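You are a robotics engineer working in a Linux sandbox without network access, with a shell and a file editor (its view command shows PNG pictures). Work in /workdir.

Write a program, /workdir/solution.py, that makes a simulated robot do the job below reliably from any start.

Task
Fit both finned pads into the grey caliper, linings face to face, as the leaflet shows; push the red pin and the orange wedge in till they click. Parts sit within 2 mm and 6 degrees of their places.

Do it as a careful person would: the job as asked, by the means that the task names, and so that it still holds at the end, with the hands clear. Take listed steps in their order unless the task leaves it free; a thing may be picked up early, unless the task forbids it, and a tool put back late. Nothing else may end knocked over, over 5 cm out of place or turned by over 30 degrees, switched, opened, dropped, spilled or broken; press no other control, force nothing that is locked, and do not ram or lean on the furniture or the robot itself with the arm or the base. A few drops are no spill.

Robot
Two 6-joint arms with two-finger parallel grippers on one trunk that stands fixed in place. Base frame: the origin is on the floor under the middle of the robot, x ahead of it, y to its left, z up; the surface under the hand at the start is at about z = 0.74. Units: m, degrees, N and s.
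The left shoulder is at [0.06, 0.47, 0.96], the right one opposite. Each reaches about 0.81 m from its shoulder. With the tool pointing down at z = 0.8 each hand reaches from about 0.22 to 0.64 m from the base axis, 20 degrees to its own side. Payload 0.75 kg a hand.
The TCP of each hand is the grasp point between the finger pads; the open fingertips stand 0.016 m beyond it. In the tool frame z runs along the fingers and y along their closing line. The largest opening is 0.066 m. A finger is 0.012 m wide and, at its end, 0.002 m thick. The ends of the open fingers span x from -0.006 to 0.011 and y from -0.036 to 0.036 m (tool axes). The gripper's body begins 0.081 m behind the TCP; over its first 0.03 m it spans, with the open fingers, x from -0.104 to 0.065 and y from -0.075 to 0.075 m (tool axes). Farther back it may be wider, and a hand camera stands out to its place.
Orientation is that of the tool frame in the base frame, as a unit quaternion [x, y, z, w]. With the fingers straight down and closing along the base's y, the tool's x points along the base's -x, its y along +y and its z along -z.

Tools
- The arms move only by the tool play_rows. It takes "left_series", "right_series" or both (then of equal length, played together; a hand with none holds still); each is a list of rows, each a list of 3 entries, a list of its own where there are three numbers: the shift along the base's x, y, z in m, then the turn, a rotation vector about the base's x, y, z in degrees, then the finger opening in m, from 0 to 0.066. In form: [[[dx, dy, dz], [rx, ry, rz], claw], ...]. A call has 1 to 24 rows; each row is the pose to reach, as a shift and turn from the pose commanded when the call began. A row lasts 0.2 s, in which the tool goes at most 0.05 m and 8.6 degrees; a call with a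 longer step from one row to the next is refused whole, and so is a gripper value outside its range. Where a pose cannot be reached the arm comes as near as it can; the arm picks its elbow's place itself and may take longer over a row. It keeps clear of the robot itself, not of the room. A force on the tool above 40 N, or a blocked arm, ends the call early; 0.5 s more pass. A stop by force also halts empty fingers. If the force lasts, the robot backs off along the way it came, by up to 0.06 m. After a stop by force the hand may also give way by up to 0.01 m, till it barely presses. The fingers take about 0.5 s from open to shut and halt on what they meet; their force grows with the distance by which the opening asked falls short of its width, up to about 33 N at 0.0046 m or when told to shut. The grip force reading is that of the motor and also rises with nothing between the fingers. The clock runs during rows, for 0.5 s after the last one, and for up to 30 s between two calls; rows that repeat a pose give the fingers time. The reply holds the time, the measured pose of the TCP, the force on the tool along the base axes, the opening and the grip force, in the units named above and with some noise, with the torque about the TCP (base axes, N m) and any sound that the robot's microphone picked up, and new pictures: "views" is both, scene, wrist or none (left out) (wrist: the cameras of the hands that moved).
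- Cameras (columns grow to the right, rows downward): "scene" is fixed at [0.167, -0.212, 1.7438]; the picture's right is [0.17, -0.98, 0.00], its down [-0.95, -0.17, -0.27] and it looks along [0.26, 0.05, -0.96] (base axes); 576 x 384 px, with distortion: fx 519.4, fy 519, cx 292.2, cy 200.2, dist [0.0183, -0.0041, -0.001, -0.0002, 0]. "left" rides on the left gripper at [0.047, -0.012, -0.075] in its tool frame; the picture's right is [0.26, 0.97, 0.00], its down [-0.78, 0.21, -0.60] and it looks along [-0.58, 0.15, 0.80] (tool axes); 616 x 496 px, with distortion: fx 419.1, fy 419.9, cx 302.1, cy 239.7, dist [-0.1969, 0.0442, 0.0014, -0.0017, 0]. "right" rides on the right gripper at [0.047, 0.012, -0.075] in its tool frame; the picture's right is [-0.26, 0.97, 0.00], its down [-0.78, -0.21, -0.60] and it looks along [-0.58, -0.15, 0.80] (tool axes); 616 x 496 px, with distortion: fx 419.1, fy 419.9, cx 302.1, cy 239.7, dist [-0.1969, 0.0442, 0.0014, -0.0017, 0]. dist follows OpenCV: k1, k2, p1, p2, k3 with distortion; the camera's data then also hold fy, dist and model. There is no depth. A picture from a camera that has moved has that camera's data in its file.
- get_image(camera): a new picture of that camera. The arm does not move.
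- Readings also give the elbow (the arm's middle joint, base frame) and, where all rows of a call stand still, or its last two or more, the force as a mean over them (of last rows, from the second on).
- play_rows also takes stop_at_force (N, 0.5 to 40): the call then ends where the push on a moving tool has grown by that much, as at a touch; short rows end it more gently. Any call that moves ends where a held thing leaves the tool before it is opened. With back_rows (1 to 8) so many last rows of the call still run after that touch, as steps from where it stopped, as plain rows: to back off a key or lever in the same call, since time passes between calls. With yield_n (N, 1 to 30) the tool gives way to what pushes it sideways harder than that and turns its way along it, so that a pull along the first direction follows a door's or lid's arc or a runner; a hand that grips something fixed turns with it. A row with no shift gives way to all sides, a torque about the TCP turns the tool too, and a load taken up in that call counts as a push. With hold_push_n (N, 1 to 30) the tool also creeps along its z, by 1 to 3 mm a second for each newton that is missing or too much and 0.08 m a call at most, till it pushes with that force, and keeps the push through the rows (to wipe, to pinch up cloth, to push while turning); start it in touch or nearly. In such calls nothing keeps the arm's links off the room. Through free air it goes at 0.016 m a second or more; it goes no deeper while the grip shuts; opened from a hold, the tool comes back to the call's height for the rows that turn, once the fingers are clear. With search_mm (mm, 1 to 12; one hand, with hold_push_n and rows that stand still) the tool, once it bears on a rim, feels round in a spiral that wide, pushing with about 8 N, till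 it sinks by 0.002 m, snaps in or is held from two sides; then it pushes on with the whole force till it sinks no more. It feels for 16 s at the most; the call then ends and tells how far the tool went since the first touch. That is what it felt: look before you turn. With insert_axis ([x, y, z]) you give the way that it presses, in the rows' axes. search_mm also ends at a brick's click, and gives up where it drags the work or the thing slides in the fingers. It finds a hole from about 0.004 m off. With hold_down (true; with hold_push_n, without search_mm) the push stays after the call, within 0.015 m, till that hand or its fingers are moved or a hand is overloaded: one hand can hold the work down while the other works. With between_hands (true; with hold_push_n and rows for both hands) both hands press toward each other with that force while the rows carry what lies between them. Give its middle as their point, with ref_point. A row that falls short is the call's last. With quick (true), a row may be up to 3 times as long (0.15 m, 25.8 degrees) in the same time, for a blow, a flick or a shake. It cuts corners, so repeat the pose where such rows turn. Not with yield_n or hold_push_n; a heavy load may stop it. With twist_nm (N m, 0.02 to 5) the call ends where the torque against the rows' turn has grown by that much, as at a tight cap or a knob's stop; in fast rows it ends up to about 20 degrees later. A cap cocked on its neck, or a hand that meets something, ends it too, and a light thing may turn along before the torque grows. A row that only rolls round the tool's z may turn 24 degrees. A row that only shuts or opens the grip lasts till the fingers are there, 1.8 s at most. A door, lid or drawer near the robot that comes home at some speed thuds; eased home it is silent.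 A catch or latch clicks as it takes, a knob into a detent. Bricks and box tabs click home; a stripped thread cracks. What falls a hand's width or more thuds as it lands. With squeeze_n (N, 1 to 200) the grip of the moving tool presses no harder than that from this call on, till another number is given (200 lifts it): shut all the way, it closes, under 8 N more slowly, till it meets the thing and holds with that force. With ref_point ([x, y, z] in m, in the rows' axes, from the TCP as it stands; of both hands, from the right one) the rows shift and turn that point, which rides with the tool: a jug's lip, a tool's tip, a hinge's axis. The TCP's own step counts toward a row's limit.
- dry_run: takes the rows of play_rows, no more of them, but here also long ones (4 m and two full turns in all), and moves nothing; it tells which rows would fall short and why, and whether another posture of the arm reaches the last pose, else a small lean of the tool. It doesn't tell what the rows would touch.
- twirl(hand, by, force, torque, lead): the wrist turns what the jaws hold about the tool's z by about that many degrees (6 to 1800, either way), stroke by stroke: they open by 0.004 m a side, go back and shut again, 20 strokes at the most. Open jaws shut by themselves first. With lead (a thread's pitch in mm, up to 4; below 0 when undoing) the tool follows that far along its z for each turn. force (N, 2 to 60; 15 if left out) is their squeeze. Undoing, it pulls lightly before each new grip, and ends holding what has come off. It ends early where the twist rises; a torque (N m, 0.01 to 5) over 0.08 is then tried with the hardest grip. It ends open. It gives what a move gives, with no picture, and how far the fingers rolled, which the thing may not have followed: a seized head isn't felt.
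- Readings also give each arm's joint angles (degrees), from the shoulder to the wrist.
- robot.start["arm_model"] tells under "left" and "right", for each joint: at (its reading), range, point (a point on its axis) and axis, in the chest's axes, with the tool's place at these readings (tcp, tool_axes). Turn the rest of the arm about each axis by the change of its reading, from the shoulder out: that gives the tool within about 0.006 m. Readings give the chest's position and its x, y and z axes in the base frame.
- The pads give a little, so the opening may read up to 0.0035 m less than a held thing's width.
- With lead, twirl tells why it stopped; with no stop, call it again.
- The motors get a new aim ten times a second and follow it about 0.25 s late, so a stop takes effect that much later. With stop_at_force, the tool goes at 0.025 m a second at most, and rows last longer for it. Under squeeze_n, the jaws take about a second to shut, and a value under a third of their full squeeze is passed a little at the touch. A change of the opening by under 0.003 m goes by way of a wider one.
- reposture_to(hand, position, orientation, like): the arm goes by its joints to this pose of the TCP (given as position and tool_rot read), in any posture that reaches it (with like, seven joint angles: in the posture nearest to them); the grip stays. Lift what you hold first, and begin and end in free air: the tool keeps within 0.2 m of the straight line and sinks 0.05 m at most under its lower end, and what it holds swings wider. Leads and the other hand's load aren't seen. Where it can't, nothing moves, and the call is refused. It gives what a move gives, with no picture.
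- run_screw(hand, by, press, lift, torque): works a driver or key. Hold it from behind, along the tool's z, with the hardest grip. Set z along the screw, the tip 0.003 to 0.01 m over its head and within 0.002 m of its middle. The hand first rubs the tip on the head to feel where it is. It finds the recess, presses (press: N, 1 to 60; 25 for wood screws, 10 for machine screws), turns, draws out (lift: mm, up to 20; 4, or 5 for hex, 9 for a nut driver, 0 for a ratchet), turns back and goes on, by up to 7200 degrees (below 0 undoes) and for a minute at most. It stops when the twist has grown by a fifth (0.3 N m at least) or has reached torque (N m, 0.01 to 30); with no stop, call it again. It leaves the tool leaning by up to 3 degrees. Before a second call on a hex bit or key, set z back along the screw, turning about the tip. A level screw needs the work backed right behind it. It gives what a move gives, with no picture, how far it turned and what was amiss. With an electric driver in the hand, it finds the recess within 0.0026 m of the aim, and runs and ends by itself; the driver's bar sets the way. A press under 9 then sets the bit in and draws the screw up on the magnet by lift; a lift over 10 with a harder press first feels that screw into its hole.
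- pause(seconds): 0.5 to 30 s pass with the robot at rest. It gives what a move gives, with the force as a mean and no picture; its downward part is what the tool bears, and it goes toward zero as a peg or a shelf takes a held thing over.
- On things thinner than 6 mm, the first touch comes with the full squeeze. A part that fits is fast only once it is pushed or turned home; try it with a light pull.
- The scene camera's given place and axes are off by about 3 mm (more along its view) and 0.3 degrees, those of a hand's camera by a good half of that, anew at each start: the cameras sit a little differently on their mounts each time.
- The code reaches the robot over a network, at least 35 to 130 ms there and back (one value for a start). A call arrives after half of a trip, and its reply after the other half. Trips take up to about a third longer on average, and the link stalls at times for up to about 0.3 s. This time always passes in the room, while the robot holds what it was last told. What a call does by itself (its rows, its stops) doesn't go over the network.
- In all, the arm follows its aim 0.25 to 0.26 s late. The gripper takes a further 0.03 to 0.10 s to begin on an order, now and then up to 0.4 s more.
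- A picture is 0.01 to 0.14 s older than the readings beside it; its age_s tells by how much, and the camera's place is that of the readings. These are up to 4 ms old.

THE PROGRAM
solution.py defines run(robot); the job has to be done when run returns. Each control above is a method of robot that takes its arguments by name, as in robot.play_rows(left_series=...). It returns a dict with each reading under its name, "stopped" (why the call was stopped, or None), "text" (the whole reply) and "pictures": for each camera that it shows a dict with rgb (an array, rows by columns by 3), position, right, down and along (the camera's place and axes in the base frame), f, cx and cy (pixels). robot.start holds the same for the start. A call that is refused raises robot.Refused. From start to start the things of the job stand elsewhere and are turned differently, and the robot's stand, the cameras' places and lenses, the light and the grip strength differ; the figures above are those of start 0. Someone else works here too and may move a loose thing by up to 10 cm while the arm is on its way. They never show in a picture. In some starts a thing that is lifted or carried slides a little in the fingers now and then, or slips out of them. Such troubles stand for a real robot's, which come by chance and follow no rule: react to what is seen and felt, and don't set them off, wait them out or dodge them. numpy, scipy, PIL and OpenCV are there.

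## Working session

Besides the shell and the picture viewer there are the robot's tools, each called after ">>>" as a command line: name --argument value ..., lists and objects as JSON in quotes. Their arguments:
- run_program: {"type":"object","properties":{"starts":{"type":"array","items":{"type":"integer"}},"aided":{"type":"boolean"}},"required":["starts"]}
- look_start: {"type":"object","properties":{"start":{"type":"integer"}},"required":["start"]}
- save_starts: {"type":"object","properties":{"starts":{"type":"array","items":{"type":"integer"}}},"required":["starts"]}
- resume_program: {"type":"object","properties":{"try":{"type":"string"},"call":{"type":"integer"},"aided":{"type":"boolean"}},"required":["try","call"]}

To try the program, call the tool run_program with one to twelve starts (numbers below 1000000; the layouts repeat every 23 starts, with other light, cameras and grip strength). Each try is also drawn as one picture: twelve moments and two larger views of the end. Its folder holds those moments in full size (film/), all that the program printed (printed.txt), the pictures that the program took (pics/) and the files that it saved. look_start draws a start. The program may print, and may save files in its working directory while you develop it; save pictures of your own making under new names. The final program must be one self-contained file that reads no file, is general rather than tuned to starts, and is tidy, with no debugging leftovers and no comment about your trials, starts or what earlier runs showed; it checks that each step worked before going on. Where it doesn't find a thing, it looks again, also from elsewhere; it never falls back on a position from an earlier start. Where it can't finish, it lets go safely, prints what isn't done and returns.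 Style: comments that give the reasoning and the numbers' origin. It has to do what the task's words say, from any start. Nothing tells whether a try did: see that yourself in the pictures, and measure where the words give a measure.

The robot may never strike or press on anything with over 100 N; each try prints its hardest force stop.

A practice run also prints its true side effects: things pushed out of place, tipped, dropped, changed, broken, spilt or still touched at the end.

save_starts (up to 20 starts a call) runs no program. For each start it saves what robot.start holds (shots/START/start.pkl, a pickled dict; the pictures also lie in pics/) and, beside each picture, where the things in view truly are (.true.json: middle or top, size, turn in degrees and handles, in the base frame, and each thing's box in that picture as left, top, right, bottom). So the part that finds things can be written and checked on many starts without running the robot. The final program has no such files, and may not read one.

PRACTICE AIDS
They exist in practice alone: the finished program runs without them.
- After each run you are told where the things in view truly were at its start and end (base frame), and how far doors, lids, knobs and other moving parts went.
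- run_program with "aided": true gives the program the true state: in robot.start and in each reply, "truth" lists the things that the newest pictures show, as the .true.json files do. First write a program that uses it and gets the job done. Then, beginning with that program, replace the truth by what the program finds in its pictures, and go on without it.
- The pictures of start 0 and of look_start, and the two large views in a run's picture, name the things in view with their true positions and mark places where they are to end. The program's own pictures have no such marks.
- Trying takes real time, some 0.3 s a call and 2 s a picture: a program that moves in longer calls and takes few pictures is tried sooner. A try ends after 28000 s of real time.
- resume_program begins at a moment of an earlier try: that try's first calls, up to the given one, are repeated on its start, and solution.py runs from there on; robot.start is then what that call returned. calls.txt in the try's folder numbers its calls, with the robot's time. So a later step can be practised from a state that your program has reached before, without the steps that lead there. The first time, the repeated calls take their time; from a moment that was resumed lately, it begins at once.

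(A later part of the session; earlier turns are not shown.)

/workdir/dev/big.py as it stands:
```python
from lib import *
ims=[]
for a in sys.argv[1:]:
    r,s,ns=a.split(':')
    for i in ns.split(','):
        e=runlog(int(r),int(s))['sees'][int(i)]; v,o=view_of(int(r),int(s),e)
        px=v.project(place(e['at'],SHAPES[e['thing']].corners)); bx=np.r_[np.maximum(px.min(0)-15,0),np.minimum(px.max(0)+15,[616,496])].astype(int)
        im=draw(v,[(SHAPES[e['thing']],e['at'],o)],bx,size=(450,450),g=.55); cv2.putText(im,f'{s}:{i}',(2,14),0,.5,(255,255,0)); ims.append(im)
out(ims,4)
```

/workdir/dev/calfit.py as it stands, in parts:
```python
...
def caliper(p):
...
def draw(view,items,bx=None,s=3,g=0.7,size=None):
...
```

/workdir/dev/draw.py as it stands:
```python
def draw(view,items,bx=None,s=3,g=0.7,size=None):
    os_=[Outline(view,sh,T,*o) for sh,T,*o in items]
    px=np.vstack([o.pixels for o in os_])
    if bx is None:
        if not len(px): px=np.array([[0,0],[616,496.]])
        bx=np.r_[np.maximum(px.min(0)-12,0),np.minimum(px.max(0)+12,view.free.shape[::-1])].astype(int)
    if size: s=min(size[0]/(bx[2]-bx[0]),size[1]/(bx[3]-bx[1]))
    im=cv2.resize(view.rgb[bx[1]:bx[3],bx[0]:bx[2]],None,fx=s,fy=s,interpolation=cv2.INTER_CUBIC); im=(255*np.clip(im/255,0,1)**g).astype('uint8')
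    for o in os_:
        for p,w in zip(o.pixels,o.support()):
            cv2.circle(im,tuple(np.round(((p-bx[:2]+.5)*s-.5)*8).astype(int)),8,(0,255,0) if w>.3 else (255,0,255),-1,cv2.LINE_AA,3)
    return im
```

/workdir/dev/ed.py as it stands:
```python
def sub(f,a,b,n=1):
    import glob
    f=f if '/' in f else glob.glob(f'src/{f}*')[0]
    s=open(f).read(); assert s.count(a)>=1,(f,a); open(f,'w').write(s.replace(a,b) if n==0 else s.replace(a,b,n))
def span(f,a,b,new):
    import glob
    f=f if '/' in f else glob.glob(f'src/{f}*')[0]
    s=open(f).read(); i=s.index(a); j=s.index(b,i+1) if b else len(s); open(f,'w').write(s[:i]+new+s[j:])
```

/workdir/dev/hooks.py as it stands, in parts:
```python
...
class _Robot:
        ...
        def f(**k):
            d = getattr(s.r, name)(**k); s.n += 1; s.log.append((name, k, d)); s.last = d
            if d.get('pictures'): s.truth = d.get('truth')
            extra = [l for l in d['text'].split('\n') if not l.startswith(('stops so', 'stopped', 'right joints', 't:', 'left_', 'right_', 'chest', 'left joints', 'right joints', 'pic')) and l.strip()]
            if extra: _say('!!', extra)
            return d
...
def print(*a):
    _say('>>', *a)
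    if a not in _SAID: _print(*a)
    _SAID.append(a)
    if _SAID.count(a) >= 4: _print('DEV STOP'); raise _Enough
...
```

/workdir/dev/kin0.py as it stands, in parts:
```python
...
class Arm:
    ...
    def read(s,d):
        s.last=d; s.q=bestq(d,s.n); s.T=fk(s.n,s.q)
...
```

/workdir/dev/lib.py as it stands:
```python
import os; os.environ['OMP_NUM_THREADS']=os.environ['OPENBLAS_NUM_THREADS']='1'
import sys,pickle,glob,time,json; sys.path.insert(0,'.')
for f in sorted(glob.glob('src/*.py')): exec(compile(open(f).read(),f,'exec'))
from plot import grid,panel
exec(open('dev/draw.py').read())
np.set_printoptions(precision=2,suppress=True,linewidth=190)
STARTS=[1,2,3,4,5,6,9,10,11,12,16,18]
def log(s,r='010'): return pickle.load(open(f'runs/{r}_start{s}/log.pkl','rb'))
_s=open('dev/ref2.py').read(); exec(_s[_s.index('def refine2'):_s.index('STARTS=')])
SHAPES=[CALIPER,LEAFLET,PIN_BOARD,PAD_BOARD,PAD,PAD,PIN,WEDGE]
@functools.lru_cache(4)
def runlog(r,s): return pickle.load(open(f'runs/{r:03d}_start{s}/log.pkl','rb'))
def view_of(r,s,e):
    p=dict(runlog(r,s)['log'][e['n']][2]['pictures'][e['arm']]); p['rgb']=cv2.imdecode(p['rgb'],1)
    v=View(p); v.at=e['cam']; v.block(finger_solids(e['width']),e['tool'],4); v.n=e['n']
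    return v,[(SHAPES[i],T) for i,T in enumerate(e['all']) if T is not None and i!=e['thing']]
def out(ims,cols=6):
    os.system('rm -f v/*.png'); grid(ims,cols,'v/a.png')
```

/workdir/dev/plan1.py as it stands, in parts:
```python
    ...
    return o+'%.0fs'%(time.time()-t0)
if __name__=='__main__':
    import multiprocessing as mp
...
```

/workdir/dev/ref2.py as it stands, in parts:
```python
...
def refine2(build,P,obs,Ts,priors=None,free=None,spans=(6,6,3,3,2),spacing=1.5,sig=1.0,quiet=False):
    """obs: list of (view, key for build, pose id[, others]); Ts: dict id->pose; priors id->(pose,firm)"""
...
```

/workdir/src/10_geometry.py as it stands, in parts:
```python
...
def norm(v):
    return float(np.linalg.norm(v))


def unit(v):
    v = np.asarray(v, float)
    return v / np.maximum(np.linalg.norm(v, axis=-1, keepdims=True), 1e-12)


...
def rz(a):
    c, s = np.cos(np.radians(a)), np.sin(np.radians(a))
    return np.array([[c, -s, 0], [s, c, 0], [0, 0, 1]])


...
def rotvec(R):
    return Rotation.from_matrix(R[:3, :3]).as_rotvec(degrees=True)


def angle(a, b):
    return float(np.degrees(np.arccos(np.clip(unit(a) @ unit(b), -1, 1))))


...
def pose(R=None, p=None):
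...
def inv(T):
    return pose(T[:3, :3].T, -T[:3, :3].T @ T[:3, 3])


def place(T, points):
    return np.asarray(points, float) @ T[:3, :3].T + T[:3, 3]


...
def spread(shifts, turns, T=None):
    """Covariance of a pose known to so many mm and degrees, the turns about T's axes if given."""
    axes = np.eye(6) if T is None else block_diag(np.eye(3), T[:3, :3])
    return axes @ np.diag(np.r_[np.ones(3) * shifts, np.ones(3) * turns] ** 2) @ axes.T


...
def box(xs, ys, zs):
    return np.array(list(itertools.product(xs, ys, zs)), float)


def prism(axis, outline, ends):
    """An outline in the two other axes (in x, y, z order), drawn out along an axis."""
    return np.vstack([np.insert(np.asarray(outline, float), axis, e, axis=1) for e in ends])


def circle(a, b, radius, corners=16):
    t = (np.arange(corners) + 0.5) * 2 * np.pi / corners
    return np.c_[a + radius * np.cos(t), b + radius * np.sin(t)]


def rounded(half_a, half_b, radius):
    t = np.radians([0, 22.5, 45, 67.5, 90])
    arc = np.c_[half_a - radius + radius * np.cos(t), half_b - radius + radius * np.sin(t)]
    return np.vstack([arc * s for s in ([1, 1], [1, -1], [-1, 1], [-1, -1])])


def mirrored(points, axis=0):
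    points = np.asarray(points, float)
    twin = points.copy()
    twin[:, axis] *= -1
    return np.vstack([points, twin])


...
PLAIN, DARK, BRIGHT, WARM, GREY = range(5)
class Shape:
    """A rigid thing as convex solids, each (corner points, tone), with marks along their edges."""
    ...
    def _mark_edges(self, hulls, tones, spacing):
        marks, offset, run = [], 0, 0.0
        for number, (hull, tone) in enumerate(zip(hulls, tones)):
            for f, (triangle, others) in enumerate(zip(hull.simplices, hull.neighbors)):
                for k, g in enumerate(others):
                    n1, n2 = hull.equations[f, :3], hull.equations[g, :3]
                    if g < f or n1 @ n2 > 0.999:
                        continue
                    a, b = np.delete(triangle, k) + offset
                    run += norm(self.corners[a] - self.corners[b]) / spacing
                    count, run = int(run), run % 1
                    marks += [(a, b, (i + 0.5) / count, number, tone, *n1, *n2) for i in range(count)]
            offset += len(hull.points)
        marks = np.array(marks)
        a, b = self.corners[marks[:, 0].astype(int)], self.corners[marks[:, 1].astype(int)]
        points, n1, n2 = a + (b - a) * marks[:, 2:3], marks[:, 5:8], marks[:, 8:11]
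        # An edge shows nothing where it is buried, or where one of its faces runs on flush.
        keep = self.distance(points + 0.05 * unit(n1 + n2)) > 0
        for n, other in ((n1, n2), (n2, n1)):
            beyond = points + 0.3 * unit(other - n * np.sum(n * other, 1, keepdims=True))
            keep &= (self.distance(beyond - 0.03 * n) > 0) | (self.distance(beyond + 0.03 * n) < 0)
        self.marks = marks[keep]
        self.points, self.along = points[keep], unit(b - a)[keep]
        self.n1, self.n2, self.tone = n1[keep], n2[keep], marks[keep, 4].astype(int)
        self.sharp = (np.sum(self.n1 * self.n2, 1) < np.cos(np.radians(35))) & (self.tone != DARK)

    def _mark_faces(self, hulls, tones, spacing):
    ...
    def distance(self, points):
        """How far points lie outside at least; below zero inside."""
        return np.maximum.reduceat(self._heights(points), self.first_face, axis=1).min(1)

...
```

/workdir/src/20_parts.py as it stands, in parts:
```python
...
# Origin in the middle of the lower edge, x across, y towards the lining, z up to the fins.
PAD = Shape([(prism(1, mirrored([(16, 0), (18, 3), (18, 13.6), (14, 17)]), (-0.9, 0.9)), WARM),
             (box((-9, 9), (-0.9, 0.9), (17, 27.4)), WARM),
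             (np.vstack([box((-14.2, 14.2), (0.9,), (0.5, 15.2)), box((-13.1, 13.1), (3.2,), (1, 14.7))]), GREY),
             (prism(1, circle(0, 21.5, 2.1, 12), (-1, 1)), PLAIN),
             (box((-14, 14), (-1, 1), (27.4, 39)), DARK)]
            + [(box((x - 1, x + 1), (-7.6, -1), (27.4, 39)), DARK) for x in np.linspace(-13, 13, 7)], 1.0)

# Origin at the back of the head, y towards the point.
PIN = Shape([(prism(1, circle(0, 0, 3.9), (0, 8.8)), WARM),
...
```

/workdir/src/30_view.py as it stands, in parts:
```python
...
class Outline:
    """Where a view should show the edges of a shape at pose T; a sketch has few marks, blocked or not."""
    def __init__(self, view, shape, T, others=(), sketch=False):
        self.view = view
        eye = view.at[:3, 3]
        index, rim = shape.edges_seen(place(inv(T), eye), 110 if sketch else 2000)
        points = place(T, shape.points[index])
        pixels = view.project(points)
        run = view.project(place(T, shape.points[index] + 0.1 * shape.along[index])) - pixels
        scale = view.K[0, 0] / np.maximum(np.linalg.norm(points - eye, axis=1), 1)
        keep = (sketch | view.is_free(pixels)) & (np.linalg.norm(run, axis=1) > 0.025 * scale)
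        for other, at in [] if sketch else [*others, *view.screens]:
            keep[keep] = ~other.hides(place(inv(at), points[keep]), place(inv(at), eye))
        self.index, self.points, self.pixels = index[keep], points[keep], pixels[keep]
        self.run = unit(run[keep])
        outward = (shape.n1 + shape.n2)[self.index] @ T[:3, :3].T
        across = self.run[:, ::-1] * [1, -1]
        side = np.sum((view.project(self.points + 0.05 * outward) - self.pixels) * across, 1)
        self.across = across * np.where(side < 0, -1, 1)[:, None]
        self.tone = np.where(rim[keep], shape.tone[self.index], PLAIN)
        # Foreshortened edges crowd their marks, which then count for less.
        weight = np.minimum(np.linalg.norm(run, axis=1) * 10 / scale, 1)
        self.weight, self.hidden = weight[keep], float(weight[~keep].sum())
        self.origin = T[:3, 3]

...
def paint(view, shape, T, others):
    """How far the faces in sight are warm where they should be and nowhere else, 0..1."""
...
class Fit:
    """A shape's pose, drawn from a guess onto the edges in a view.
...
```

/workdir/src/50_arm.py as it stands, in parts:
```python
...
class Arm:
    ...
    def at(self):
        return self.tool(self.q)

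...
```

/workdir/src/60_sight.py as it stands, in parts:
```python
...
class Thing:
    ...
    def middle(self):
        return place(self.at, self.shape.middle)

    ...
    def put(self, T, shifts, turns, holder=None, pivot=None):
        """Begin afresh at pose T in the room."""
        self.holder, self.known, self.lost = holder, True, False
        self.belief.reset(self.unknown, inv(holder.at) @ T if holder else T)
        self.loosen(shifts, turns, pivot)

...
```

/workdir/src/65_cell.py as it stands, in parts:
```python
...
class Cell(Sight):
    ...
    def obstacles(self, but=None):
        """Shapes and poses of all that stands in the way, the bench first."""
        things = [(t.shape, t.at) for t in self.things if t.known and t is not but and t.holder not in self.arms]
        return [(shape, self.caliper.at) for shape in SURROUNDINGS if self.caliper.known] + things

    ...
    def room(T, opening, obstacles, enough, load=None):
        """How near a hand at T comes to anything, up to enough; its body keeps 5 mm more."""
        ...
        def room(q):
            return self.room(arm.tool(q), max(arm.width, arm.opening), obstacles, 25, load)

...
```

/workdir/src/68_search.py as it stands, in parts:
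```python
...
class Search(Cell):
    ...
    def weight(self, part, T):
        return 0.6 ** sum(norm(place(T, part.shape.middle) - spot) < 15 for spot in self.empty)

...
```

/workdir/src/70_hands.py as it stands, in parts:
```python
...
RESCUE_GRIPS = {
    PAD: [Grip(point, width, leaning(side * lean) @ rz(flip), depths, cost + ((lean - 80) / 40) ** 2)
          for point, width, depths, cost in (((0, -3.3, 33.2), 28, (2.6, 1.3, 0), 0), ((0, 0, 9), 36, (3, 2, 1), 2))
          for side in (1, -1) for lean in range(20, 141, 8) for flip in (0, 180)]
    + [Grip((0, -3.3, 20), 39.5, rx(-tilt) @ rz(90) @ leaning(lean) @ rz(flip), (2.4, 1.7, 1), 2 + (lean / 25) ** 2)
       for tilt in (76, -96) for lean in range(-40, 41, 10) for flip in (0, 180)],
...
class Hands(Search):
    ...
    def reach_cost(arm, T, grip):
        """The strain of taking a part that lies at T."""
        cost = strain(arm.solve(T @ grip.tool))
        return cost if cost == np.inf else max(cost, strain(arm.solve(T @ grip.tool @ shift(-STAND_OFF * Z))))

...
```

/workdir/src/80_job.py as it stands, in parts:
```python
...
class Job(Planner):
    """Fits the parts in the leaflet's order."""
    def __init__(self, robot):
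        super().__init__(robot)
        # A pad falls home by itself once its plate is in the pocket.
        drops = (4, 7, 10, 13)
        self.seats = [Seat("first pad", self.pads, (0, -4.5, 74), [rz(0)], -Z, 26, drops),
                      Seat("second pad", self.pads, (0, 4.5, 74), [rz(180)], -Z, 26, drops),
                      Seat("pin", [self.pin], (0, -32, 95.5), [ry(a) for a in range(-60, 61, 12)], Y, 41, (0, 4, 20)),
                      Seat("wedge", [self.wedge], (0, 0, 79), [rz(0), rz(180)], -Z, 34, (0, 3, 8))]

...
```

View /workdir/v/a.png

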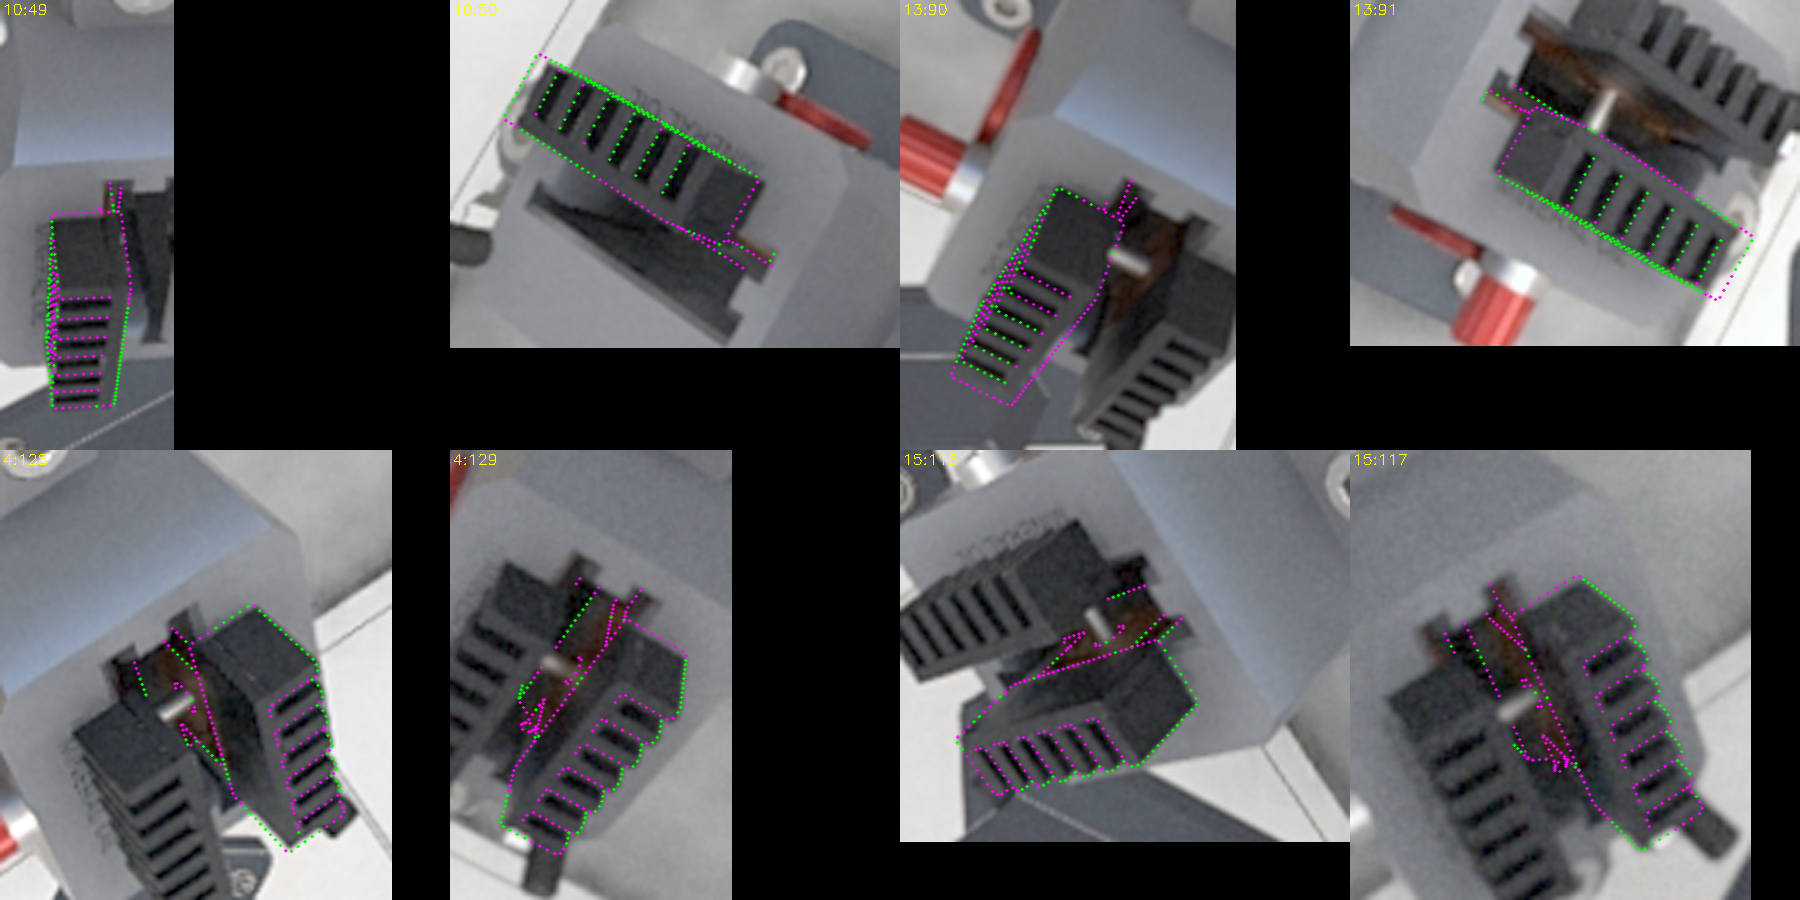

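```bash
cd /workdir
python3 - <<'E'
exec(open('dev/ed.py').read())
sub('10','''        self.sharp = (np.sum(self.n1 * self.n2, 1) < np.cos(np.radians(35))) & (self.tone != DARK)
''','''        # The way into the slit that an edge borders, if any, as between two fins.
        self.slit = sum(n * (self.distance(self.points + 3 * n - 0.3 * other) < 0)[:, None] * (self.tone == DARK)[:, None]
                        for n, other in ((self.n1, self.n2), (self.n2, self.n1)))
        self.sharp = (np.sum(self.n1 * self.n2, 1) < np.cos(np.radians(35))) & (self.tone != DARK) | self.slit.any(1)
''')
sub('30','''        outward = (shape.n1 + shape.n2)[self.index] @ T[:3, :3].T
''','''        outward, slit = ((shape.n1 + shape.n2)[self.index] @ T[:3, :3].T), shape.slit[self.index] @ T[:3, :3].T
        # A slit that is looked into aslant is darker than its brinks.
        sight = unit(eye - self.points)
        brink = slit.any(1) & (np.sum((outward - slit) * sight, 1) > 0)
        outward[brink] = slit[brink]
''')
sub('30','''        self.tone = np.where(rim[keep], shape.tone[self.index], PLAIN)
''','''        self.tone = np.where(rim[keep] & ~brink, shape.tone[self.index], PLAIN)
        self.tone[brink & (np.abs(np.sum(slit * sight, 1)) > 0.2)] = BRIGHT
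''')
E
cat > dev/padfit2.py <<'E'
from lib import *
def build(P,key):
    g=lambda k:P[k]
    return [(prism(1, mirrored([(g('a'), 0), (g('w'), g('b')), (g('w'), g('c')), (g('d'), g('e'))]), (-g('t'), g('t'))), WARM),
             (box((-g('n'), g('n')), (-g('t'), g('t')), (g('e'), g('f'))), WARM),
             (np.vstack([box((-g('l0'), g('l0')), (g('t'),), (g('l1'), g('l2'))), box((-g('l3'), g('l3')), (g('l6'),), (g('l4'), g('l5')))]), GREY),
             (prism(1, circle(0, g('hz'), g('hr'), 12), (-g('t')-.1, g('t')+.1)), PLAIN),
             (box((-g('W'), g('W')), (g('y1'), g('y2')), (g('f'), g('top'))), DARK)] + [(box((x - g('h'), x + g('h')), (g('y0'), g('y1')), (g('f'), g('top'))), DARK) for x in np.linspace(-1, 1, 7)*(g('W')-g('h'))]
P=dict(a=16,w=18,b=3,c=13.6,d=14,e=17,t=.9,n=9,f=27.4,l0=14.2,l1=.5,l2=15.2,l3=13.1,l4=1,l5=14.7,l6=3.2,hz=21.5,hr=2.1,W=14,y0=-7.6,y1=-1,y2=1,top=39,h=1)
obs=[];Ts={};pr={}
for r,s in((19,1),(19,20),(20,4),(20,13),(20,15),(20,10)):
    for i,e in enumerate(runlog(r,s)['sees'][:135]):
        if e['thing'] in(4,5) and (e['score']>.3 or e['at'][2,3]>800) and norm(e['cam'][:3,3]-e['at'][:3,3])<225 and (s!=10 or i<56):
            v,o=view_of(r,s,e); T=e['at']
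            if abs(T[2,3]-814)<4:
                C=e['all'][0]; sg=np.sign((inv(C)@T)[1,3]); T=C@pose(rz(90+90*sg),[0,4.5*sg,74])
            T=Fit(v,PAD,T,spread(.7,1.5),3,o).at
            k=(r,s,i); obs.append((v,0,k,o)); Ts[k]=T; pr[k]=(T,np.linalg.inv(spread(1,2)))
print(len(obs))
P,T2=refine2(build,P,obs,Ts,pr,spacing=1,spans=(2,2,2,2))
sh=Shape(build(P,0),1); seated=[]
for v,_,k,o in obs:
    if abs(T2[k][2,3]-814)<4:
        C=runlog(*k[:2])['sees'][k[2]]['all'][0]; f=Fit(v,sh,T2[k],spread(.3,.5),2,o); seated.append((v,k,o))
        print(k[1:],'%.2f %.2f'%(f.score,paint(v,sh,f.at,o)),place(inv(C)@T2[k],[0,0,33]).round(1),end='; ')
out([draw(v,[(sh,T2[k],o)],size=(400,400),g=.55) for v,k,o in seated[-8:]]+[draw(v,[(sh,T2[k],o)],size=(400,400),g=.55) for v,_,k,o in obs[3:40:10]],4)
E
time python3 dev/padfit2.py
```

```text
224
a=16.05, w=18.01, b=2.94, c=13.88, d=14.11, e=17.17, t=0.72, n=8.99, f=27.65, l0=14.14, l1=-0.01, l2=15.26, l3=13.19, l4=1.97, l5=14.57, l6=3.18, hz=21.63, hr=2.06, W=13.99, y0=-7.82, y1=-1.40, y2=0.76, top=38.92, h=0.98
(1, 42) 0.52 1.00 [  0.4  -4.3 106.8]; (1, 43) 0.59 1.00 [  0.1  -4.9 106.3]; (1, 71) 0.54 1.00 [  0.2   4.6 106.3]; (1, 72) 0.51 0.78 [ -0.3   4.7 106.9]; (20, 57) 0.53 1.00 [  0.3  -4.7 106.8]; (20, 58) 0.60 1.00 [ -0.3  -4.9 106.3]; (20, 79) 0.56 1.00 [ -0.    4.9 106.7]; (20, 80) 0.46 0.80 [ -0.4   4.8 106.8]; (4, 36) 0.31 0.72 [  0.5  -4.9 106.9]; (4, 37) 0.41 0.97 [  0.5  -4.9 106.9]; (4, 82) 0.33 0.72 [  0.6  -4.6 106.7]; (4, 83) 0.55 1.00 [  0.7  -4.7 106.4]; (4, 86) 0.33 0.84 [ -0.    4.8 106.7]; (4, 87) 0.44 0.92 [  0.2   4.8 106.2]; (4, 112) 0.26 0.77 [  0.7  -4.7 106.8]; (4, 113) 0.33 0.68 [  0.6  -4.8 106.8]; (4, 116) 0.28 0.74 [  0.4   5.  106.5]; (4, 117) 0.43 0.95 [  0.4   4.9 106.1]; (4, 124) 0.35 0.86 [  0.5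  -4.6 106.6]; (4, 125) 0.27 0.64 [  0.6  -4.6 106.7]; (4, 128) 0.34 0.73 [  0.2   5.1 106.5]; (4, 129) 0.34 0.97 [  0.4   5.1 106.1]; (13, 38) 0.31 0.78 [  0.5  -4.8 106.7]; (13, 39) 0.42 0.85 [  0.1  -4.8 107.1]; (13, 62) 0.36 0.72 [  0.4  -4.6 106.9]; (13, 63) 0.41 0.83 [  0.5  -4.6 106.3]; (13, 66) 0.39 0.92 [  0.    4.7 106.8]; (13, 67) 0.40 1.00 [  0.5   5.  106. ]; (13, 90) 0.32 0.77 [  0.2  -4.8 106.9]; (13, 91) 0.45 0.96 [  0.2  -4.8 106.7]; (13, 94) 0.31 0.77 [  0.4  -4.8 106.7]; (13, 95) 0.31 0.67 [  0.   -4.9 107.1]; (13, 98) 0.31 0.77 [  0.6  -4.7 106.5]; (13, 99) 0.41 0.89 [  0.3  -4.8 106.7]; (13, 102) 0.24 0.58 [  0.1   4.7 106.6]; (13, 103) 0.38 0.97 [  0.7   5.  105.9]; (13, 110) 0.31 0.81 [  0.6  -4.7 106.6]; (13, 111) 0.36 0.77 [  0.2  -4.8 107. ]; (13, 114) 0.30 0.73 [  0.4   4.6 106.5]; (13, 115) 0.38 0.91 [  0.4   4.9 106.2]; (15, 51) 0.31 0.88 [ -0.1  -4.9 106.6]; (15, 52) 0.34 0.86 [ -0.2  -4.6 107. ]; (15, 55) 0.35 0.77 [ -0.1  -4.8 107.1]; (15, 56) 0.37 0.96 [  0.4  -4.9 106.3]; (15, 81) 0.40 0.79 [ -0.1  -4.7 106.9]; (15, 82) 0.34 0.96 [  0.4  -4.6 106.2]; (15, 85) 0.35 0.77 [ -0.    4.7 106.9]; (15, 86) 0.24 0.82 [  0.5   4.7 106.2]; (15, 112) 0.32 0.77 [  0.2  -4.6 106.6]; (15, 113) 0.25 0.74 [  0.2  -4.8 106.3]; (15, 116) 0.32 0.74 [  0.1   4.7 106.6]; (15, 117) 0.23 0.80 [  0.6   4.8 105.9]; (10, 45) 0.31 0.72 [  0.2  -4.9 106.8]; (10, 46) 0.45 0.88 [ -0.1  -4.7 107.3]; (10, 49) 0.39 0.88 [  0.6  -5.1 107. ]; (10, 50) 0.42 0.86 [  0.4  -5.  106.9]; (10, 53) 0.35 0.77 [  0.1  -4.8 106.8]; (10, 54) 0.49 0.99 [ -0.   -4.8 106.7]; 
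real	0m26.224s
user	0m23.045s
sys	0m3.090s
```

View /workdir/v/a.png

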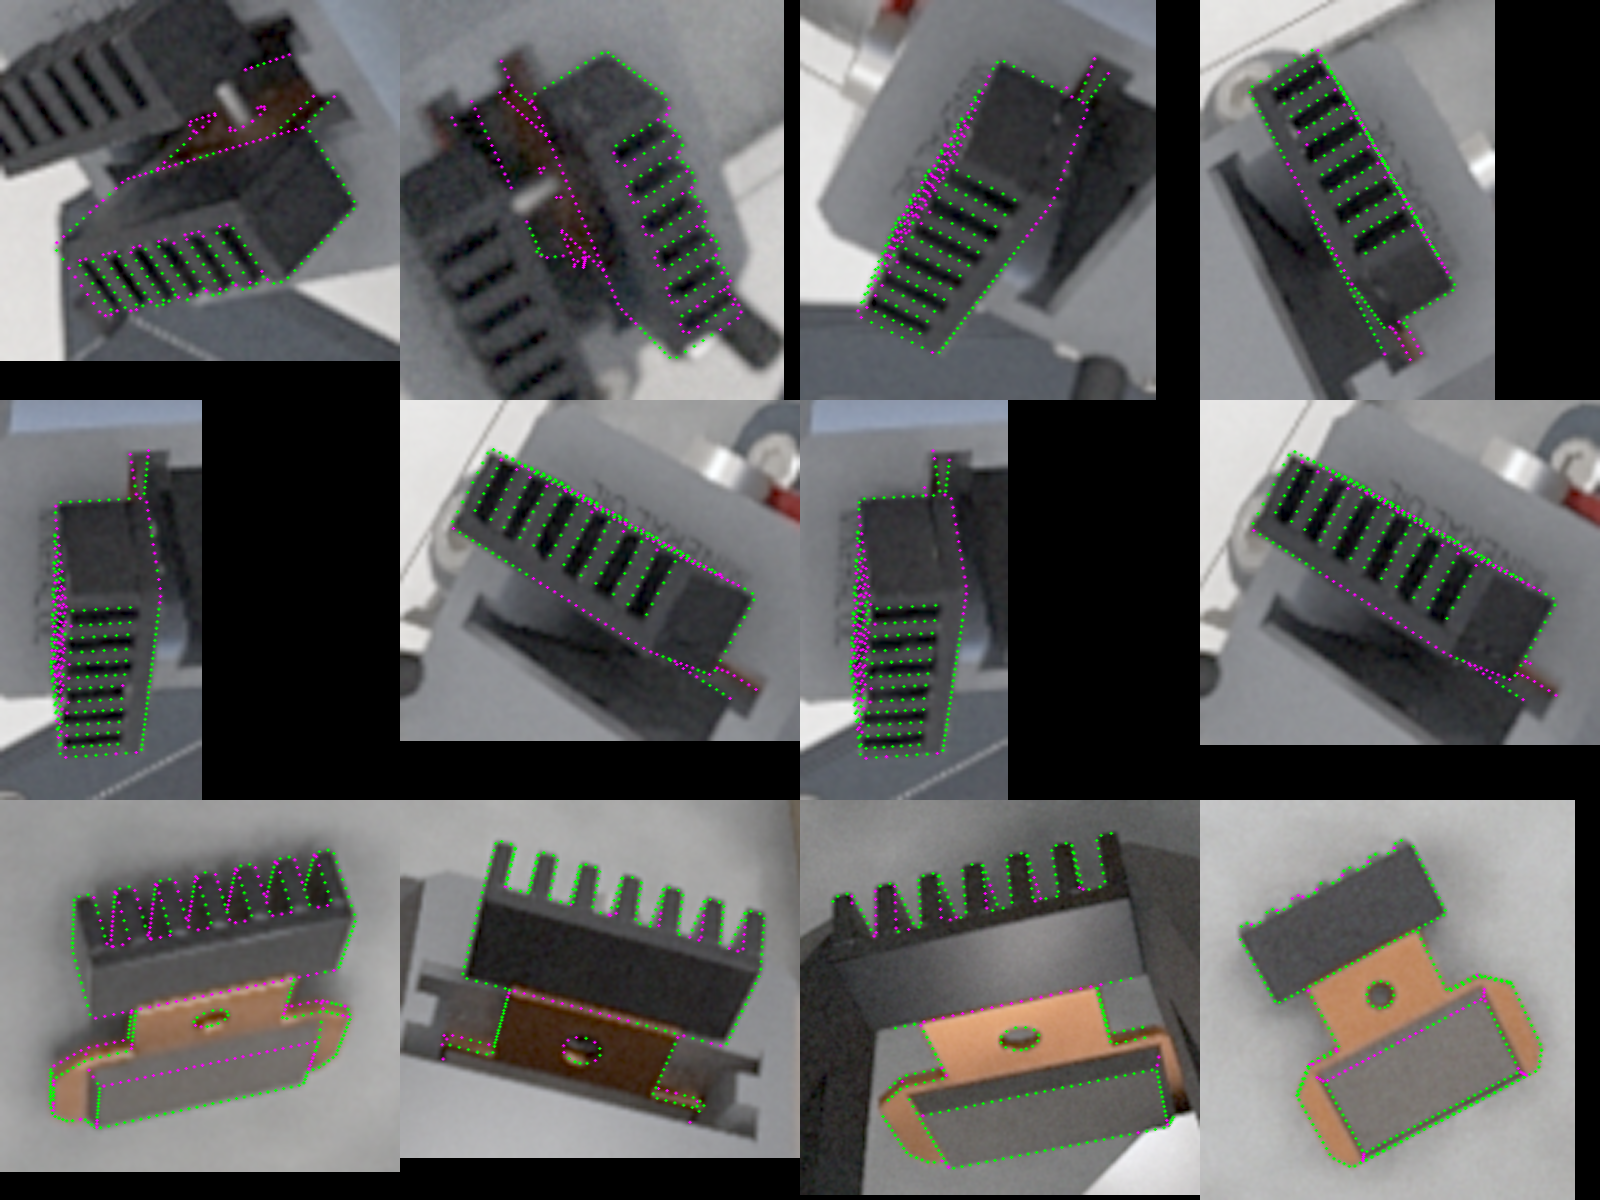

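```bash
cd /workdir && python3 - <<'E'
exec(open('dev/ed.py').read())
span('20','PAD = Shape(','# Origin at the back of the head','''PAD = Shape([(prism(1, mirrored([(16, 0), (18, 3), (18, 13.9), (14.1, 17.2)]), (-0.75, 0.75)), WARM),
             (box((-9, 9), (-0.75, 0.75), (17.2, 27.65)), WARM),
             (np.vstack([box((-14.1, 14.1), (0.75,), (0.1, 15.2)), box((-13.2, 13.2), (3.2,), (1.9, 14.6))]), GREY),
             (prism(1, circle(0, 21.6, 2.06, 12), (-0.85, 0.85)), PLAIN),
             (box((-14, 14), (-1.4, 0.85), (27.65, 39)), DARK)]
            + [(box((x - 1, x + 1), (-7.8, -1.4), (27.65, 39)), DARK) for x in np.linspace(-13, 13, 7)], 1.0)

''')
sub('80','(0, -4.5, 74)','(0, -4.55, 73.7)'); sub('80','(0, 4.5, 74)','(0, 4.55, 73.7)')
E
cat > dev/plan2.py <<'E'
from lib import *
import collections
def world(r,s,k):
    L=runlog(r,s); W=L['extra']['worlds'][k]
    class R: start=L['log'][0][2]
    j=Job(R)
    for a,us in zip(j.arms,W['arms']):
        for u,v in zip(a.unknowns,us): u.value=v
    for t,T in zip(j.things,W['at']):
        if T is not None: t.put(T,1,1)
    return j,[j.things[i] for i in W['parts']],j.seats[W['seat']]
def top(j,c,scale=2.5,half=110):
    im=np.full((int(2*half*scale),)*2+(3,),255,np.uint8); f=lambda p:np.round((half-(p[:,1::-1]-c[1::-1]))*scale).astype(int)
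    for t in j.things:
        if t.known:
            P=place(t.at,t.shape.points)
            for p,z in zip(f(P),P[:,2]): cv2.circle(im,tuple(map(int,p)),1,(int(min(255,(z-740)*2.5)),0,200 if t in j.parts else 0),-1)
    return im
if __name__=='__main__':
  ims=[]
  for s,k in((3,2),(10,3),(22,1),(4,1)):
    j,parts,seat=world(20,s,k); part=min(parts,key=lambda p:p.middle[2]); ims.append(top(j,part.middle,2))
    print(s,part.middle,'tilt',angle(part.at[:3,2],Z),'roll',90-angle(part.at[:3,0],Z),'low',place(part.at,PAD.corners)[:,2].min()-j.caliper.at[2,3])
    names=['bench','nipple','nb']+[t.name for t in j.things if t.known and t is not part]
    for w in(28,36,39.5):
        c=collections.Counter()
        for g in RESCUE_GRIPS[PAD]:
            if g.width!=w: continue
            reach=min(j.reach_cost(a,part.at,g) for a in j.arms)
            T=part.at@g.at(g.depths[-1])
            c[('reach ' if reach==np.inf else '')+','.join(n for n,o in zip(names,j.obstacles(part)) if j.room(T,g.width+5,[o],1)<.5)]+=1
        print('  ',w,dict(c))
  out(ims,4)
E
python3 dev/plan2.py
```

```text
3 [420.82  95.06 742.89] tilt 76.44240004221848 roll -0.07203928641304458 low -1.991061986090017
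   28 {'reach bench,nb,pad board': 12, 'reach bench,pad board': 20, 'pad board': 10, 'reach nb,pad board': 2, 'reach pad board': 6, 'nb,pad board': 1, 'reach nipple,pad board': 1, 'reach nipple,caliper,pad board': 2, 'reach bench,nipple,caliper,pad board': 5, 'reach bench,nipple,caliper,leaflet,pad board': 1, 'reach bench': 4}
   36 {'reach bench,pad board': 22, 'reach bench,nb,pad board': 9, 'bench,nb,pad board': 1, 'bench,pad board': 9, 'reach bench,nipple,caliper,pad board': 7, 'reach bench,nipple,pad board': 1, 'reach bench,nipple,caliper,leaflet,pad board': 3, 'reach bench': 12}
   39.5 {'bench,pad board,pad': 1, 'bench,pad board': 2, 'bench': 13, 'bench,nb': 2, 'reach bench,pad board': 1, 'reach bench': 17}
10 [475.2  -53.31 743.41] tilt 76.35374235411156 roll -1.4793112640413142 low -1.6380735315867696
   28 {'bench,caliper,wedge': 4, 'nipple,caliper': 12, 'reach nipple,caliper': 2, 'reach caliper': 2, 'reach nipple': 1, 'reach ': 5, 'reach bench,pad board': 3, 'reach bench,pad board,pad': 3, 'reach bench,caliper,pin board,wedge': 4, 'reach bench,caliper,pin board': 2, 'reach bench,caliper': 13, 'reach bench': 13}
   36 {'bench,nipple,caliper': 13, 'bench,caliper': 1, 'reach bench,caliper': 4, 'reach bench,nipple,caliper': 1, 'reach bench,caliper,pad board': 1, 'reach bench': 20, 'reach bench,pad board': 10, 'bench,pad board': 6, 'reach bench,nb,pad board': 2, 'reach bench,caliper,pin board': 5, 'reach bench,caliper,pin board,wedge': 1}
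   39.5 {'reach bench,nipple,caliper,leaflet,pad board': 1, 'reach bench,nipple,caliper,pad board': 7, 'bench,nipple,caliper,pad board': 4, 'bench,caliper,pad board': 6, 'reach bench,caliper,pad board': 16, 'reach bench,caliper': 2}
22 [520.19 192.98 743.23] tilt 75.45331469311411 roll 0.5633298079894615 low -1.4238121232943968
   28 {'reach bench,caliper,leaflet': 12, 'reach bench,nipple,caliper,leaflet': 2, 'reach nipple,caliper,pad': 7, 'reach nipple,caliper,leaflet,pad': 2, 'nipple,caliper,pad': 8, 'nipple,caliper': 1, 'caliper': 2, 'nipple': 1, 'reach pad board': 3, 'reach bench,pad board': 5, 'reach bench,caliper': 13, 'reach bench': 8}
   36 {'reach bench,nipple,caliper,leaflet,pad': 4, 'reach bench,nipple,caliper,pad': 6, 'bench,nipple,caliper,pad': 6, 'bench,nipple,caliper': 2, 'bench,nipple': 1, 'bench,caliper': 1, 'bench': 2, 'reach bench': 23, 'bench,pad board': 2, 'reach bench,pad board': 6, 'reach bench,caliper,leaflet': 9, 'reach bench,caliper': 1, 'reach bench,leaflet': 1}
   39.5 {'reach bench,leaflet': 2, 'reach bench': 12, 'bench': 2, 'bench,nipple,caliper': 2, 'bench,nipple': 1, 'bench,nipple,pad': 1, 'bench,nipple,caliper,pad': 10, 'reach bench,caliper': 6}
4 [419.02  -6.58 748.94] tilt 59.72950108383269 roll 0.5409199764847443 low -1.042783287413613
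   28 {'nipple,caliper,pad': 12, 'caliper,pad': 5, 'caliper': 1, 'pad,wedge': 1, 'wedge': 2, 'pin,wedge': 1, 'bench,pin board,pin,wedge': 6, 'pin board,wedge': 1, 'pin board,pin,wedge': 1, 'bench,nb,caliper,pin board,pin,wedge': 1, 'bench,nb,pin board,pin,wedge': 1, 'bench,caliper,pad board': 4, 'reach bench,caliper,pad board': 13, 'reach bench,caliper': 15}
   36 {'bench,nipple,caliper,pad': 1, 'bench,nipple,caliper,pad board,pad': 1, 'nipple,caliper,pad': 7, 'caliper,pad': 6, '': 1, 'caliper': 1, 'wedge': 3, 'bench,pin board,wedge': 2, 'bench,pin board,pin,wedge': 5, 'bench,nb,pin board,pin,wedge': 5, 'bench,caliper,pad board': 2, 'reach bench,caliper,pad board': 12, 'reach bench,caliper': 9, 'reach bench': 9}
   39.5 {'bench,caliper': 6, 'bench,caliper,pad': 2, 'bench,caliper,pad,wedge': 3, 'bench,nipple,caliper,pad,wedge': 1, 'reach bench,nipple,caliper,pad,wedge': 5, 'reach bench,nipple,caliper,leaflet,pad,wedge': 1, 'reach bench,caliper': 17, 'reach bench,caliper,leaflet': 1}
```

View /workdir/v/a.png

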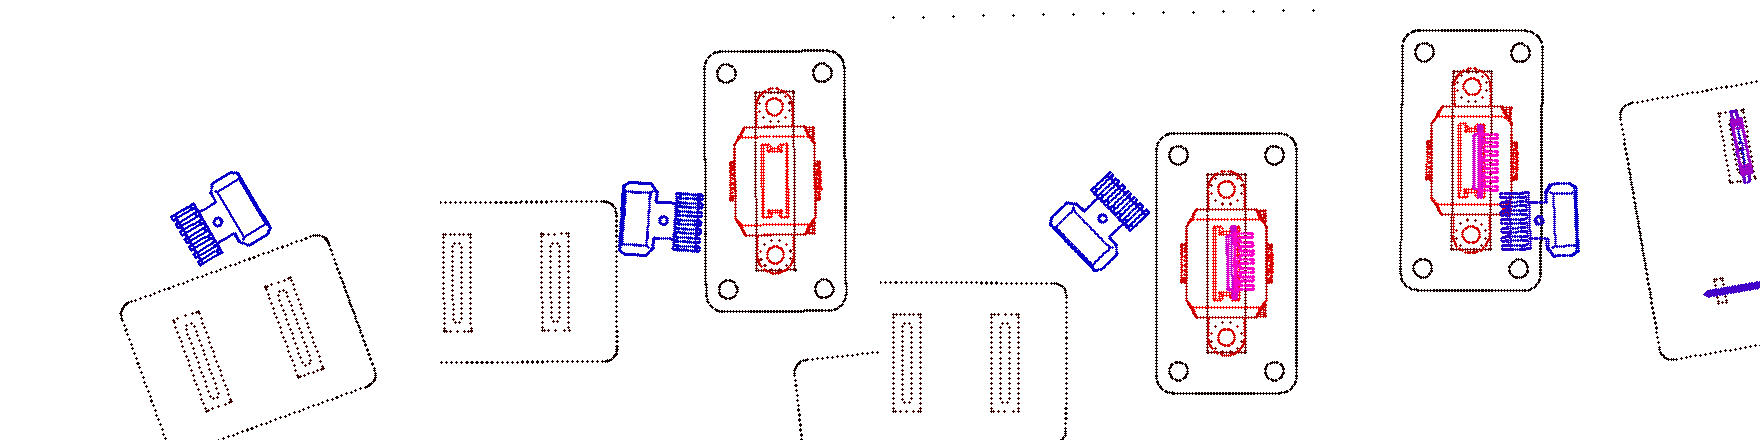

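```bash
cd /workdir && cat > dev/lev.py <<'E'
from lib import *
for r,s in((19,1),(19,20),(20,3),(20,10),(20,22),(20,4),(20,13),(20,15)):
    W=runlog(r,s)['extra']['worlds']; A=W[0]['at']; C=inv(A[0])
    print(s,'cal',A[0][:3,3].round(1),rotvec(A[0]).round(2),'pads low',[round(place(C@A[i],PAD.corners)[:,2].min(),1).item() for i in(4,5)],'boards',[round((C@A[i])[2,3],1).item() for i in(2,3)],'pin',place(inv(A[2])@A[6],[0,0,0]).round(1),'wedge',place(inv(A[2])@A[7],[0,0,0]).round(1))
E
python3 dev/lev.py
```

```text
1 cal [450.6  82.5 742. ] [ 0.02 -0.1  -0.06] pads low [-1.6, -2.1] boards [-1.8, -2.0] pin [-34.8 -24.8  25.7] wedge [34.8 -2.5 12.2]
20 cal [ 452.2 -122.2  740.9] [-0.09  0.11 -0.17] pads low [-1.3, -1.3] boards [-1.2, -0.9] pin [-34.9 -21.6  26.1] wedge [34.9  0.3 11.9]
3 cal [447.8 -69.4 741.7] [-0.06  0.03 -0.03] pads low [-1.9, -1.6] boards [-1.9, -1.8] pin [-35.3 -20.9  26.1] wedge [35.3  0.2 11.8]
10 cal [ 495.1 -110.8  741.1] [-0.14 -0.02  0.54] pads low [-2.0, -1.7] boards [-1.3, -0.9] pin [-34.6 -21.7  26. ] wedge [35.5 -0.3 12. ]
22 cal [498.7 130.  741.3] [-0.01 -0.06 -0.01] pads low [-3.4, -1.2] boards [-1.3, -1.3] pin [-35.5 -21.5  26. ] wedge [34.5 -0.9 11.9]
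4 cal [449.   27.9 741.4] [ 0.   -0.04 -0.39] pads low [-2.1, -1.6] boards [-1.3, -1.4] pin [-34.7 -21.6  25.6] wedge [34.9 -0.9 11.7]
13 cal [499.1  79.  741.2] [-0.01 -0.07 -0.01] pads low [-1.4, -1.6] boards [-1.1, -1.1] pin [-35.4 -22.8  25.8] wedge [35.2 -0.5 11.9]
15 cal [441.6 -22.4 741.4] [ 0.05  0.01 -0.14] pads low [-1.5, -1.7] boards [-1.4, -1.7] pin [-34.3 -22.   26.2] wedge [35.3  0.2 12. ]
```

```bash
cd /workdir && cat > dev/boardfit.py <<'E'
from lib import *
def holder(x,y,hl,hw,t,z0,top):
    walls=[box((-hl-t,hl+t),(hw,hw+t),(z0,top)),box((hl,hl+t),(-hw,hw),(z0,top))]
    return [(w*[s,s,1]+[x,y,0],PLAIN) for w in walls for s in(1,-1)]
def pinb(P,k):
    return [(prism(2,rounded(P['a'],P['b'],P['r']),(P['z0'],P['z1'])),WARM)]+holder(P['hx'],P['hy'],P['hl'],P['hw'],P['t'],P['z1'],P['top'])+[(prism(1,[(P['rx'],P['z1']),(P['rx'],P['v']),(P['rx']+s*P['rw'],P['rt']),(P['rx']+s*P['rw'],P['z1'])],(y-P['th'],y+P['th'])),PLAIN) for s in(1,-1) for y in(P['y0'],P['y1'])]
def padb(P,k):
    return [(prism(2,rounded(P['a'],P['b'],P['r']),(P['z0'],P['z1'])),WARM)]+sum([holder(0,s*P['hy'],P['hl'],P['hw'],P['t'],P['z1'],P['top']) for s in(1,-1)],[])
def wed(P,k):
    t=(-P['t'],P['t'])
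    return [(box((-P['w'],-P['s']),t,(0,P['a'])),WARM),(box((P['s'],P['w']),t,(0,P['a'])),WARM),(box((-P['w'],P['w']),t,(P['a'],P['b']+.5)),WARM),(prism(1,mirrored([(P['W'],P['b']),(P['W'],P['c']),(P['d'],P['e'])]),t),WARM),(prism(1,rounded(P['ta'],P['tb'],P['tr'])+[0,P['tz']],(-P['tt'],P['tt'])),WARM)]
ims=[]
for th,build,P,sp in((2,pinb,dict(a=65,b=55,r=6,z0=.7,z1=10.8,hx=35,hy=0,hl=13,hw=1.75,t=4.5,top=24,rx=-35,v=24,rw=6,rt=28,th=2,y0=-8.4,y1=20.1),2.5),(3,padb,dict(a=40,b=55,r=6,z0=.7,z1=10.8,hy=24.5,hl=19.6,hw=2.2,t=4.5,top=24.5),2.5),(7,wed,dict(t=1.35,w=12,s=1.9,a=20.5,b=22.3,W=18,c=26,d=13,e=38.6,ta=13.8,tb=8,tr=4.4,tz=46.6,tt=2.5),1)):
    obs=[];Ts={};pr={}
    for r,s in((19,1),(19,20),(20,3),(20,10),(20,22),(20,4),(20,13),(20,15)):
        for i,e in enumerate(runlog(r,s)['sees'][:150]):
            if e['thing']==th and e['score']>.3 and norm(e['cam'][:3,3]-e['at'][:3,3])<330 and sum(k[:2]==(r,s) for k in Ts)<14:
                v,o=view_of(r,s,e); k=(r,s,i); obs.append((v,0,k,o)); Ts[k]=T=e['at'].copy()
                if th<7: T[2,3]=(e['all'][0]@pose(None,(inv(e['all'][0])@T)[:3,3]*[1,1,0]-1.5*Z))[2,3]
                pr[k]=(T,np.linalg.inv(spread((2,2,.3),(.2,.2,1)) if th<7 else spread(.7,2)))
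    print(len(obs)); P,T2=refine2(build,P,obs,Ts,pr,spacing=sp,spans=(4,3,2,2,2) if th<7 else (2,2,2)); sh=Shape(build(P,0),sp)
    obs.sort(key=lambda o:-Outline(o[0],sh,T2[o[2]],o[3]).weight.sum()/norm(o[0].at[:3,3]-T2[o[2]][:3,3]))
    ims+=[draw(v,[(sh,T2[k],o)],size=(600,450),g=.7) for v,_,k,o in obs[:8:4]]
out(ims[::2]+ims[1::2],3)
E
python3 dev/boardfit.py
```

```text
39
a=64.46, b=54.53, r=6.08, z0=2.26, z1=12.26, hx=34.56, hy=0.01, hl=12.30, hw=1.45, t=4.97, top=24.71, rx=-34.74, v=25.79, rw=5.91, rt=29.56, th=2.03, y0=-8.44, y1=19.90
66
a=39.60, b=54.47, r=5.86, z0=2.07, z1=12.16, hy=23.55, hl=18.59, hw=2.30, t=4.74, top=24.85
26
t=1.34, w=12.04, s=1.95, a=20.46?, b=22.09, W=17.90, c=26.14?, d=13.12, e=37.87, ta=13.47, tb=8.05, tr=4.03, tz=46.28, tt=2.52
```

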